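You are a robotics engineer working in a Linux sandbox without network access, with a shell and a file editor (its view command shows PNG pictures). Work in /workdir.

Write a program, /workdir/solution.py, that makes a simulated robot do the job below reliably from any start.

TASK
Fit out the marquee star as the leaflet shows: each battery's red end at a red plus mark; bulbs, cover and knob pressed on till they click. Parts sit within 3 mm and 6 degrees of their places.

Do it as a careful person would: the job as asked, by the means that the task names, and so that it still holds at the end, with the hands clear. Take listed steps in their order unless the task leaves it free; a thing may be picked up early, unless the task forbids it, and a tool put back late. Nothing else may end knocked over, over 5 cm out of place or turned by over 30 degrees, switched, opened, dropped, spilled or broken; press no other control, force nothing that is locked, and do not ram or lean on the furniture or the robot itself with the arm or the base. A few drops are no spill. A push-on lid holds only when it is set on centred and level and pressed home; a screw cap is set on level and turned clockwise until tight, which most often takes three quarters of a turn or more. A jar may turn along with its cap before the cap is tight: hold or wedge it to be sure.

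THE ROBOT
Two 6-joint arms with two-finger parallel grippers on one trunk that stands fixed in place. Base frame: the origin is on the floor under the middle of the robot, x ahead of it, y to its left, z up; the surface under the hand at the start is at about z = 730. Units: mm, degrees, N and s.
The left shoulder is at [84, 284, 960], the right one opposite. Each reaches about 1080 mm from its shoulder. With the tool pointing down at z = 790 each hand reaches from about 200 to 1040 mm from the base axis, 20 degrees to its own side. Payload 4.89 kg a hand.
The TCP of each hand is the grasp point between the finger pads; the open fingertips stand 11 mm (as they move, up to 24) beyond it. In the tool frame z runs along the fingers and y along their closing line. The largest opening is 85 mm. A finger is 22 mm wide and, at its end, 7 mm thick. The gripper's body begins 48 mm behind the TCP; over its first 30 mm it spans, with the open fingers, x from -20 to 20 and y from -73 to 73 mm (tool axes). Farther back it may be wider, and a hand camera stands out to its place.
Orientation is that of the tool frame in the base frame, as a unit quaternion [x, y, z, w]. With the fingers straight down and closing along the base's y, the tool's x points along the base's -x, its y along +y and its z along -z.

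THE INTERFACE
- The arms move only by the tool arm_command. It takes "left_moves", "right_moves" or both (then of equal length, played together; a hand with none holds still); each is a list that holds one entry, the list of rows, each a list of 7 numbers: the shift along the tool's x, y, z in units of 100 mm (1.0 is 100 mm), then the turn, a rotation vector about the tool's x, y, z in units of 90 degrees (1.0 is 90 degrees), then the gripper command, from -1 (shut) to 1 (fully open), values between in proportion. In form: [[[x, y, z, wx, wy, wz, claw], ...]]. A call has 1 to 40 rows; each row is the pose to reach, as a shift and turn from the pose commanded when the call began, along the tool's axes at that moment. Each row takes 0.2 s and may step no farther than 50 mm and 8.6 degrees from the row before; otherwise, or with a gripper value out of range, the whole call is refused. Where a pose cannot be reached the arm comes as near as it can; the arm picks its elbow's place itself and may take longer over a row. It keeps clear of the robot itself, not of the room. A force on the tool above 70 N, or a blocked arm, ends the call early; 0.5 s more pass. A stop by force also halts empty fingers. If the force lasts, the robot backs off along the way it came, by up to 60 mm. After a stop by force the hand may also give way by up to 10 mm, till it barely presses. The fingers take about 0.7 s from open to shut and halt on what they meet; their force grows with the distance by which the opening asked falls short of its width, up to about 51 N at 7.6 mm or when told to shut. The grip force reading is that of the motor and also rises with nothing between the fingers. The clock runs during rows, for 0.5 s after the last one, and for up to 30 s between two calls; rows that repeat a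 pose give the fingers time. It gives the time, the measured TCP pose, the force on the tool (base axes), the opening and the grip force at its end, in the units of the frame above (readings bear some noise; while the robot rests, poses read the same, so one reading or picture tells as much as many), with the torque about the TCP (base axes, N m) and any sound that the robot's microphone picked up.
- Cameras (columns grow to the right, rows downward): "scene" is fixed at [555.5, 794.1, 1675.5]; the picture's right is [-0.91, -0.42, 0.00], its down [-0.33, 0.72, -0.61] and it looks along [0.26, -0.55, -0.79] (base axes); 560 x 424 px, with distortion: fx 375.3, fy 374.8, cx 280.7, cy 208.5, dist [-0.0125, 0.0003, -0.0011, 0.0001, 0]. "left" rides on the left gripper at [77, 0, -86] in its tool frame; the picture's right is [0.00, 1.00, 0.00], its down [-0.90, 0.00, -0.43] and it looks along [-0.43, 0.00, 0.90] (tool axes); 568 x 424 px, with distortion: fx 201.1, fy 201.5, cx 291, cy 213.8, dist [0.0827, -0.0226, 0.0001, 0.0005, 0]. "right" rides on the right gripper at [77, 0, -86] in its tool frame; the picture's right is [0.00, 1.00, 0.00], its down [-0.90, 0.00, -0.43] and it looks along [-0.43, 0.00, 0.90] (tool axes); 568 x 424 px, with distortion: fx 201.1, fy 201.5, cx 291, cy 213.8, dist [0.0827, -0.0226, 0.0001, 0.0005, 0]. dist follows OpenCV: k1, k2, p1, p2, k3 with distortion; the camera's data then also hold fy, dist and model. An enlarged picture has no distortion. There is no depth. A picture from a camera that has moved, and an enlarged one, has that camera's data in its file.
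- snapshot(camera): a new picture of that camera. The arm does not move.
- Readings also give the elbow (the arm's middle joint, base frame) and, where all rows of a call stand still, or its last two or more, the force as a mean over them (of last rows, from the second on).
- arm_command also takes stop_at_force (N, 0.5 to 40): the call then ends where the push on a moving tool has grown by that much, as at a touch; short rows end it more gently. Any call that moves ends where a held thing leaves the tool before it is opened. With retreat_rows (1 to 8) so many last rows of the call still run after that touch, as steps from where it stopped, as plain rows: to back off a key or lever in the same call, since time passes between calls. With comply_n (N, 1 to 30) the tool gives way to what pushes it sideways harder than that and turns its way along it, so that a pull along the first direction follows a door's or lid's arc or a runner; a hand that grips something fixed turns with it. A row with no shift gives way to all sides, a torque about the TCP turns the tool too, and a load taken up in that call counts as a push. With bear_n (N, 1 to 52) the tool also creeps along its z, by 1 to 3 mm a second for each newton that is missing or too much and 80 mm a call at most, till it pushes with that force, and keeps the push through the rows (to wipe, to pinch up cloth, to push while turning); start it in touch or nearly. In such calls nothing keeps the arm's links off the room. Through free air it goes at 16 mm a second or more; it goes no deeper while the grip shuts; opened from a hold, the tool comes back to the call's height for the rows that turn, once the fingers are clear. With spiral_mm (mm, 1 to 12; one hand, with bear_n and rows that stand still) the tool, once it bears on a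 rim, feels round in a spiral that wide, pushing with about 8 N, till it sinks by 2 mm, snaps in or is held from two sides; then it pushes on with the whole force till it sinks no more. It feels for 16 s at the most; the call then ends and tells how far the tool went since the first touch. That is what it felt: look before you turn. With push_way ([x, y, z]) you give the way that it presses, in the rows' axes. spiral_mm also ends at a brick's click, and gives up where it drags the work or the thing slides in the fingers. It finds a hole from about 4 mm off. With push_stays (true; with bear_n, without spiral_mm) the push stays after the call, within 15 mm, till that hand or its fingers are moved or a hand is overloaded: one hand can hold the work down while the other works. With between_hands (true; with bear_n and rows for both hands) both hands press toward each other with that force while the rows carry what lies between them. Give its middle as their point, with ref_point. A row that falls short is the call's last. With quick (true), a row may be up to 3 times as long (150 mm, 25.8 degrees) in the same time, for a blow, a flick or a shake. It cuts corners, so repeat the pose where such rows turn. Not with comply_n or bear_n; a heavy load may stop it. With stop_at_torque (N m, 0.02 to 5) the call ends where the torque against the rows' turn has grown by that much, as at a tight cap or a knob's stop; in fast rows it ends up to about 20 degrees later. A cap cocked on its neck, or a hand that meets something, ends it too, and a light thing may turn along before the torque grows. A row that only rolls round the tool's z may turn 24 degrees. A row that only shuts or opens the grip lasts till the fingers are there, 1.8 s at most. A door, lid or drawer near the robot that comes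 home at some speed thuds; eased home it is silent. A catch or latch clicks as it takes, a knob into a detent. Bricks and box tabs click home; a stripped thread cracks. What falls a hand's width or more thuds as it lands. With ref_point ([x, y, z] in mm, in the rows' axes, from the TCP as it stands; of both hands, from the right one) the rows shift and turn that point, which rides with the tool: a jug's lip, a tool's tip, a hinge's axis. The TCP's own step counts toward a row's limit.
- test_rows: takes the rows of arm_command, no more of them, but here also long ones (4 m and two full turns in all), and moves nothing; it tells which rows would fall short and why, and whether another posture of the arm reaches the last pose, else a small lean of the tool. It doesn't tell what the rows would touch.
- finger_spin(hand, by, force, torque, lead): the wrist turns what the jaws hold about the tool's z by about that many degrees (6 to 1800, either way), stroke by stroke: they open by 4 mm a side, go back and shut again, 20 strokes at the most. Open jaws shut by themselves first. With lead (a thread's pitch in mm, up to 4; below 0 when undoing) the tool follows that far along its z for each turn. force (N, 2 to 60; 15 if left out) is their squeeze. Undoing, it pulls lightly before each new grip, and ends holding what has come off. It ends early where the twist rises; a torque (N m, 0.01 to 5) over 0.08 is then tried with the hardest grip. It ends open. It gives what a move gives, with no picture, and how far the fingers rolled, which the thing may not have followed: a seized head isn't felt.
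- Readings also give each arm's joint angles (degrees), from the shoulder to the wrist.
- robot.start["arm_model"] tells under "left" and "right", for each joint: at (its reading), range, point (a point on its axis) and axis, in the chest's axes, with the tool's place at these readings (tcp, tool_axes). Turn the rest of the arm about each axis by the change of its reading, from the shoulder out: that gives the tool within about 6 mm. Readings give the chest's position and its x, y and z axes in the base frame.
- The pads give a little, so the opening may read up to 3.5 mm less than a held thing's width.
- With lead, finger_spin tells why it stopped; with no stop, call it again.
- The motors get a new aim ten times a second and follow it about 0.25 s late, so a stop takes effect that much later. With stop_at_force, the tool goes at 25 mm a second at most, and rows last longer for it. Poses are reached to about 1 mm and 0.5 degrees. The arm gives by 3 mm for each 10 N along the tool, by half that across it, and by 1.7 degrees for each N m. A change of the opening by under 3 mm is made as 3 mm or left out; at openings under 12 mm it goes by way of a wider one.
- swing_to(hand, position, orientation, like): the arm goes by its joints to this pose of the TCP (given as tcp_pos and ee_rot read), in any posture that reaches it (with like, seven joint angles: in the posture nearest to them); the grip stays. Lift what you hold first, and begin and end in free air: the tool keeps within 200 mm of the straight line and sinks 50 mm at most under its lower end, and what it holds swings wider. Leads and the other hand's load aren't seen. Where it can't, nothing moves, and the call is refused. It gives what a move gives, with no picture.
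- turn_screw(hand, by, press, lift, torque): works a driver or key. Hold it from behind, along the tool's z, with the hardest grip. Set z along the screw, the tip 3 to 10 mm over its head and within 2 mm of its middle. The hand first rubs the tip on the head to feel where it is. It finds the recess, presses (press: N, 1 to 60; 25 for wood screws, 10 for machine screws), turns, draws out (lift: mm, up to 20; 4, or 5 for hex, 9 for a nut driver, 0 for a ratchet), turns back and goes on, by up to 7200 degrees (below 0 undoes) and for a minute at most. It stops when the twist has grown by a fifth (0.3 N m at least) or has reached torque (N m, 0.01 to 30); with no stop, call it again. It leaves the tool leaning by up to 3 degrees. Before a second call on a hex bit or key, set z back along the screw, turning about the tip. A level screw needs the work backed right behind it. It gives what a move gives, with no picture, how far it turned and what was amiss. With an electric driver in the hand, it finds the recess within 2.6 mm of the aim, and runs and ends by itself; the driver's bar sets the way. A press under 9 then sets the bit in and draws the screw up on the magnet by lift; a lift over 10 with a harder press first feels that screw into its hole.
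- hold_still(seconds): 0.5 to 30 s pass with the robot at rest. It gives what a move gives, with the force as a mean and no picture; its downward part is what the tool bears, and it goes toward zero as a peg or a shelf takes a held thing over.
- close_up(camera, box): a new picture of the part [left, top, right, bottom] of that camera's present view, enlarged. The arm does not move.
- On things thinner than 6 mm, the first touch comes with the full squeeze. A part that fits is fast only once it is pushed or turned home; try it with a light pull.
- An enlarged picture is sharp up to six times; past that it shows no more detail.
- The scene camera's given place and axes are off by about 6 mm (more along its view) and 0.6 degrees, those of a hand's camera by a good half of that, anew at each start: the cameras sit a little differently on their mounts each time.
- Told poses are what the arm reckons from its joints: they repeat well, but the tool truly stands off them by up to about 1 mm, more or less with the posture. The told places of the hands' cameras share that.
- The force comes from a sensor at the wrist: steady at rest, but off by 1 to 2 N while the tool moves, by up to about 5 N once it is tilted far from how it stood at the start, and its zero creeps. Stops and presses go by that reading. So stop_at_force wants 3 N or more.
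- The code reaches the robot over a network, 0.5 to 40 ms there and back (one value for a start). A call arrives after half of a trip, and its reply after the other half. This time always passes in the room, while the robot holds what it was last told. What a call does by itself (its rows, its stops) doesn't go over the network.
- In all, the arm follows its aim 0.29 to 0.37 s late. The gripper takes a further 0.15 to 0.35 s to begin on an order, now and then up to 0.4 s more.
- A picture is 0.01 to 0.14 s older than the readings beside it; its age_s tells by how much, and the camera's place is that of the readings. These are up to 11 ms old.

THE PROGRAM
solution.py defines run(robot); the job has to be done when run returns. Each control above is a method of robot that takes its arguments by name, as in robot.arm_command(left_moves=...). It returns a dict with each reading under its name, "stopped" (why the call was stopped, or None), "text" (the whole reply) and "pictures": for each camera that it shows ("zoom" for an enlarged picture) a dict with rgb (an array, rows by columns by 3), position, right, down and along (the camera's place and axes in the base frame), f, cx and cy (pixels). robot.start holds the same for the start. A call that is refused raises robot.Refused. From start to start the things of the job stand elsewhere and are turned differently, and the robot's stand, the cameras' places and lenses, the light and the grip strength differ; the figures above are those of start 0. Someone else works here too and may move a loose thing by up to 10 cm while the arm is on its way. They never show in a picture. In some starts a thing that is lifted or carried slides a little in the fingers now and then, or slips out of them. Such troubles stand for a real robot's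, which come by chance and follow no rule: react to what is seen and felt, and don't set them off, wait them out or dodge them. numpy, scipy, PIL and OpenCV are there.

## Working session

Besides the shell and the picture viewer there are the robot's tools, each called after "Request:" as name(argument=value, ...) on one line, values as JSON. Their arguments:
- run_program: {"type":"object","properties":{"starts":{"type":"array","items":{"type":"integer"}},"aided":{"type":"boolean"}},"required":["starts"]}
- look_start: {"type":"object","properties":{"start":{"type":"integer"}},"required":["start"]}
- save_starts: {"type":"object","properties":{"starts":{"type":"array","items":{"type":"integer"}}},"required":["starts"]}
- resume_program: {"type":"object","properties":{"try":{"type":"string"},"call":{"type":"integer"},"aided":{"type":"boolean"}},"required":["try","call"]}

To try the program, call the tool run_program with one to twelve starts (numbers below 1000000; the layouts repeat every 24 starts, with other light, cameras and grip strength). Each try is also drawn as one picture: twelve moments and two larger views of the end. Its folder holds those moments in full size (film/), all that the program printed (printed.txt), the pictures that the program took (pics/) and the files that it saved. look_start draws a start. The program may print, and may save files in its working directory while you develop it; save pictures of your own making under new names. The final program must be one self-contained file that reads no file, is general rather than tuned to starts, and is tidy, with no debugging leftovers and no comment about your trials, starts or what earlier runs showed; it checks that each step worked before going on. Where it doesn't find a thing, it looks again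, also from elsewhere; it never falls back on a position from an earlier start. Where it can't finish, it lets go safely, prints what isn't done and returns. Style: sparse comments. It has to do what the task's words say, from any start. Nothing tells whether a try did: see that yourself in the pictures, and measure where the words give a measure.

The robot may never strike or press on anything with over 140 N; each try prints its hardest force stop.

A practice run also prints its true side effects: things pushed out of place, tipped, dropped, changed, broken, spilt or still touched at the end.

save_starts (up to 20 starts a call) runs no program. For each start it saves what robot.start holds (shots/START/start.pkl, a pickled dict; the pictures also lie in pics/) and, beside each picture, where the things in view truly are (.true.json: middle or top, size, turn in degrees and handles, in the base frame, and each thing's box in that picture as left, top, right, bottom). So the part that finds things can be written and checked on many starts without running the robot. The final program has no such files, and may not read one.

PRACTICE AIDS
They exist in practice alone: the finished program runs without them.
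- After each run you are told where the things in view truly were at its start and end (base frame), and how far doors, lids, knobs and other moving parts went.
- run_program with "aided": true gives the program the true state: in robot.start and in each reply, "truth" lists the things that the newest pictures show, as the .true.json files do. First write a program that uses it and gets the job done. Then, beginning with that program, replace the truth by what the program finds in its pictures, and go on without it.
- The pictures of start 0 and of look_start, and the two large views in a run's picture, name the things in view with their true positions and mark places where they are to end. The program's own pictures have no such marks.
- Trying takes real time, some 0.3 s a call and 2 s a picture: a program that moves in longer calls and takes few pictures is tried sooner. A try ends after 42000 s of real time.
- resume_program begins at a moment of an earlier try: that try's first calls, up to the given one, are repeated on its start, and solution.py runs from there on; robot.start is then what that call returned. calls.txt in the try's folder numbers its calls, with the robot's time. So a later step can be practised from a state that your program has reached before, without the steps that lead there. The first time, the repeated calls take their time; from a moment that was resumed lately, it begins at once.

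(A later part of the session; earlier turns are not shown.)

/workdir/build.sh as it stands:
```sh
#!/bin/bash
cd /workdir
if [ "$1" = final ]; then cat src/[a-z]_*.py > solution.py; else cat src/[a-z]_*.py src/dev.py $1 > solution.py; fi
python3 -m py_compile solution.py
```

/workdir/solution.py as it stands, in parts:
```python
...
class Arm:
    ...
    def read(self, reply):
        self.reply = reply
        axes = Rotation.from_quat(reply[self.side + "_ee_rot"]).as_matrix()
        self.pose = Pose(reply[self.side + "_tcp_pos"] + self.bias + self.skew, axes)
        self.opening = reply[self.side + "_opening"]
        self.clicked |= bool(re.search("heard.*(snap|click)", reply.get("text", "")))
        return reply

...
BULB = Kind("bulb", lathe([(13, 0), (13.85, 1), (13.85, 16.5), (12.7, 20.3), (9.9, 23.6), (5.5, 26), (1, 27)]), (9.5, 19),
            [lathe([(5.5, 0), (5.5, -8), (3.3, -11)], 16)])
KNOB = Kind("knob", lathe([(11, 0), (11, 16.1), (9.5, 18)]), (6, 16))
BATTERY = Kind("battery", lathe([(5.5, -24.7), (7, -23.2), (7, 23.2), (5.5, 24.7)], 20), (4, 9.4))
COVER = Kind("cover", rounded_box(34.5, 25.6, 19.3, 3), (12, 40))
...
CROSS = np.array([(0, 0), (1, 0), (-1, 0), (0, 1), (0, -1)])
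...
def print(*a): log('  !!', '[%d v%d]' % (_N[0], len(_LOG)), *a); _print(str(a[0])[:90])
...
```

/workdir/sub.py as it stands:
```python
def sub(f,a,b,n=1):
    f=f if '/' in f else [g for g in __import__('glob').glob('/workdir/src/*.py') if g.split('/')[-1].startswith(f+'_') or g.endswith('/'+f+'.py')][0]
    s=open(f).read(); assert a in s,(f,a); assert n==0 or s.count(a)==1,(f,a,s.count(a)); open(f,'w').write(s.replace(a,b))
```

```bash
cd /workdir && cat src/a_base.py
```

```text
import functools
import itertools
import re

import cv2
import numpy as np
from scipy import ndimage
from scipy.optimize import least_squares
from scipy.spatial.transform import Rotation

X, Y, Z = np.eye(3)
TABLE = 730.0
CAMERA_AT = (77.0, 0.0, -85.7)


class Trouble(Exception):
    """A step did not work."""


class OutOfReach(Trouble):
    pass


class OutOfSight(Trouble):
    pass


class NotFound(Trouble):
    pass


# ---------------------------------------------------------------- geometry

def unit(v):
    return v / np.linalg.norm(v, axis=-1, keepdims=True)


def turn(axis, degrees):
    return Rotation.from_rotvec(np.asarray(axis, float) * degrees, degrees=True).as_matrix()


def heading(degrees):
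    return np.array([np.cos(np.radians(degrees)), np.sin(np.radians(degrees)), 0.0])


def bearing(v):
    return np.degrees(np.arctan2(v[1], v[0]))


def angle(a, b):
    return np.degrees(np.arccos(np.clip(unit(a) @ unit(b), -1, 1)))


def wrap(degrees, period=360):
    return (degrees + period / 2) % period - period / 2


def axes_from(z, x):
    """Right-handed axes with this z and an x as near as possible to the given one."""
    z = unit(z)
    y = unit(np.cross(z, x))
    return np.column_stack([np.cross(y, z), y, z])


class Pose:
    def __init__(self, p=(0, 0, 0), R=None):
        self.p = np.array(p, float)
        self.R = np.eye(3) if R is None else np.array(R, float)
        self.x, self.y, self.z = self.R.T

    def __matmul__(self, other):
        return Pose(self(other.p), self.R @ other.R)

    def __call__(self, points):
        return np.asarray(points, float) @ self.R.T + self.p

    def inv(self):
        return Pose(-self.R.T @ self.p, self.R.T)

    def shifted(self, by):
        return Pose(self.p + by, self.R)


class View:
    """A picture, with the place of the camera as told and as corrected by its hand's calibration."""

    def __init__(self, picture, arm):
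        self.rgb = np.asarray(picture["rgb"], np.uint8)
        self.shades = self.rgb.astype(np.float32) / 255
        axes = axes_from(np.array(picture["along"]), np.array(picture["right"]))
        self.told = Pose(picture["position"] + arm.bias, axes)
        self.f = np.array([picture["f"], picture.get("fy", picture["f"])])
        self.c = np.array([picture["cx"], picture["cy"]])
        self.dist = np.array(picture.get("dist", np.zeros(5)), float)
        self.arm, self.opening = arm, arm.opening

    def colours(self):
        return Colours(self)

    @property
    def pose(self):
        return self.told @ self.arm.correction

    @property
    def tool(self):
        return self.told @ self.arm.mount.inv()

    def project(self, points):
        pose = self.pose
        q = (np.asarray(points, float) - pose.p) @ pose.R
        depth = np.maximum(q[..., 2], 1.0)
        x, y = q[..., 0] / depth, q[..., 1] / depth
        if self.dist.any():
            k1, k2, p1, p2, k3 = self.dist
            r2 = np.minimum(x * x + y * y, 3.2)
            k = 1 + r2 * (k1 + r2 * (k2 + r2 * k3))
            x, y = x * k + 2 * p1 * x * y + p2 * (r2 + 2 * x * x), y * k + p1 * (r2 + 2 * y * y) + 2 * p2 * x * y
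        return np.stack([x, y], -1) * self.f + self.c

    def rays(self, pixels):
        matrix = np.array([[self.f[0], 0, self.c[0]], [0, self.f[1], self.c[1]], [0, 0, 1]])
        xy = cv2.undistortPoints(np.asarray(pixels, float).reshape(-1, 1, 2), matrix, self.dist).reshape(-1, 2)
        return unit(np.column_stack([xy, np.ones(len(xy))]) @ self.pose.R.T)

    def on_level(self, pixels, z):
        rays, eye = self.rays(pixels), self.pose.p
        return eye + rays * ((z - eye[2]) / rays[:, 2:])

    def scale_at(self, point):
        """Pixels to the mm."""
        return self.f[0] / max((point - self.pose.p) @ self.pose.z, 20)

    def shows(self, pixels, margin=2):
        size = np.array(self.rgb.shape[1::-1])
        return np.all((pixels >= margin) & (pixels <= size - 1 - margin), -1)


# ---------------------------------------------------------------- the arms

class Arm:
    def __init__(self, robot, side):
        self.robot, self.side = robot, side
        self.bias, self.correction, self.white = np.zeros(3), Pose(), np.ones(3, np.float32)
        self.skew, self.claw, self.clicked = np.zeros(3), 1.0, False
        self.part = self.held = self.width = None
        start = self.read(robot.start)
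        self.lens = View(start["pictures"][side], self)
        self.mount = Pose(CAMERA_AT, self.pose.R.T @ self.lens.told.R)
        model = start["arm_model"][side]
        point, across = np.array(model["point"]), np.array(model["axis"][1])
        flat = point - np.outer(point @ across, across)
        self.shoulder = point[0] + start["chest position"]
        self.upper, self.fore = np.linalg.norm(flat[3] - flat[1]), np.linalg.norm(flat[4] - flat[3])
        self.offset = (point[5] - point[0]) @ across
        to_tcp = np.array(model["tcp"]) - point[5]
        self.link = abs(to_tcp @ model["axis"][5])
        self.hand = abs(to_tcp @ model["axis"][6])

    def read(self, reply):
        self.reply = reply
        axes = Rotation.from_quat(reply[self.side + "_ee_rot"]).as_matrix()
        self.pose = Pose(reply[self.side + "_tcp_pos"] + self.bias + self.skew, axes)
        self.opening = reply[self.side + "_opening"]
        self.clicked |= bool(re.search("heard.*(snap|click)", reply.get("text", "")))
        return reply

    def wrist(self, p, z):
        """The wrist's middle, the normal of the arm's plane and the direction of the last link."""
        middle = p - self.hand * z
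        out = middle - self.shoulder
        swing = bearing(out) - np.degrees(np.arcsin(np.clip(self.offset / np.hypot(*out[:2]), -1, 1)))
        across = heading(swing + 90)
        return middle, across, unit(np.cross(z, across))

    def roll(self, pose):
        link = self.wrist(pose.p, pose.z)[2]
        return np.degrees(np.arctan2(np.cross(-link, pose.x) @ pose.z, -link @ pose.x))

    def rolled(self, p, z, roll):
        return Pose(p, axes_from(z, -self.wrist(p, z)[2]) @ turn(Z, roll))

    def slack(self, pose):
        """By how many mm the arm could stretch further."""
        middle, across, link = self.wrist(pose.p, pose.z)
        return self.upper + self.fore - np.linalg.norm(middle - self.link * link - self.offset * across - self.shoulder)

    def reaches(self, pose):
        return 14 < self.slack(pose) < 520 and abs(self.roll(pose)) < 168

    def between(self, a, b, step=40.0):
        """Poses from a to b on a straight line, with the wrist rolling the way its joint allows."""
        roll_a, roll_b = self.roll(a), self.roll(b)
        n = max(1, int(np.ceil(np.linalg.norm(b.p - a.p) / step)))
        while True:
            way = [self.rolled(a.p + s * (b.p - a.p), unit(a.z + s * (b.z - a.z)), roll_a + s * (roll_b - roll_a))
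                   for s in np.arange(1, n + 1) / n]
            worst = max(np.degrees(Rotation.from_matrix(u.R.T @ v.R).magnitude()) for u, v in zip([a] + way, way))
            if worst < 8.2:
                return way
            n = max(n + 1, int(np.ceil(n * worst / 8.0)))

    def command(self, poses, **options):
        back = self.pose.inv()
        rows = []
        for pose in poses:
            step = back @ pose
            rows.append([*map(float, step.p / 100), *map(float, Rotation.from_matrix(step.R).as_rotvec(degrees=True) / 90), self.claw])
        return self.read(self.robot.arm_command(**{self.side + "_moves": [rows]}, **options))

    def go(self, *goals, step=40.0, rest=1, **options):
        """Moves through the goals; tells whether the arm got there without a stop."""
        way = []
        for goal in goals:
            way += self.between(way[-1] if way else self.pose, goal, step)
        way += [way[-1]] * rest
        while way:
            n = 1
            while n < min(40, len(way)) and Rotation.from_matrix(self.pose.R.T @ way[n].R).magnitude() < 2.6:
                n += 1
            if self.command(way[:n], **options)["stopped"]:
                return False
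            way = way[n:]
        return True

    def move(self, *goals, **options):
        if not self.go(*goals, **options):
            raise Trouble(self.reply["stopped"])
        self.check_free()

    def check_free(self):
        if "leant on" in self.reply["text"]:
            raise Trouble("the arm touched something")

    def rise(self, mm):
        self.go(self.pose.shifted(mm * Z), step=10, rest=0)

    def bear(self, force, poses):
        self.command(poses, bear_n=force, push_way=list(map(float, -Z @ self.pose.R)))

    def holds(self):
        return self.part is not None and self.opening > self.width - 5

    def set_opening(self, mm):
        self.claw = float(np.clip(mm / 42.5 - 1, -1, 1))

    def grip(self, mm):
        self.set_opening(mm)
        self.command([self.pose] * 3)

    def viewed(self, picture):
        """Takes in a picture, and brings the readings of the tool in line with the camera's place."""
        view = View(picture, self)
        view.skew = self.skew = self.skew + view.tool.p - self.pose.p
        self.read(self.reply)
        return view

    def fit_mount(self, views):
        """Takes the part of the skew that turns with the tool into the camera's place on the hand."""
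        rows = [np.hstack([view.tool.R, np.eye(3)]) for view in views] + [np.diag([0.1, 0.1, 0.1, 0.3, 0.3, 1.5])]
        skews = [view.skew for view in views] + [np.zeros(6)]
        self.mount = self.mount.shifted(np.linalg.lstsq(np.vstack(rows), np.concatenate(skews), rcond=None)[0][:3])

    def snapshot(self):
        return self.viewed(self.robot.snapshot(camera=self.side)["pictures"][self.side])

    def close_up(self, point, radius):
        """An enlarged picture of the ball of this radius about the point."""
        self.lens.told = self.pose @ self.mount
        pixels = self.lens.project(point + radius * BALL)
        size = np.array(self.lens.rgb.shape[1::-1])
        half = size / 2 * np.clip(np.max(np.ptp(pixels, axis=0) / size), 1 / 6, 0.95)
        middle = np.clip((pixels.min(0) + pixels.max(0)) / 2, half, size - half)
        box = [int(round(v)) for v in (*(middle - half), *(middle + half))]
        return self.viewed(self.robot.close_up(camera=self.side, box=box)["pictures"]["zoom"])

    def aimed(self, point, distance, R, off=0.0):
        """The tool pose with axes R whose camera has the point that far ahead, off degrees above its middle."""
        ahead = self.mount.R @ turn(X, off) @ Z
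        return Pose(point - R @ (self.mount.p + distance * ahead), R)


BALL = unit(np.array([v for v in itertools.product((-1.0, 0.0, 1.0), repeat=3) if any(v)]))


def leaning(way, tilt):
    """Tool axes pointing down and by tilt degrees toward the bearing way, the camera on the side away from it."""
    return turn(Z, way) @ turn(Y, 180 - tilt)
```

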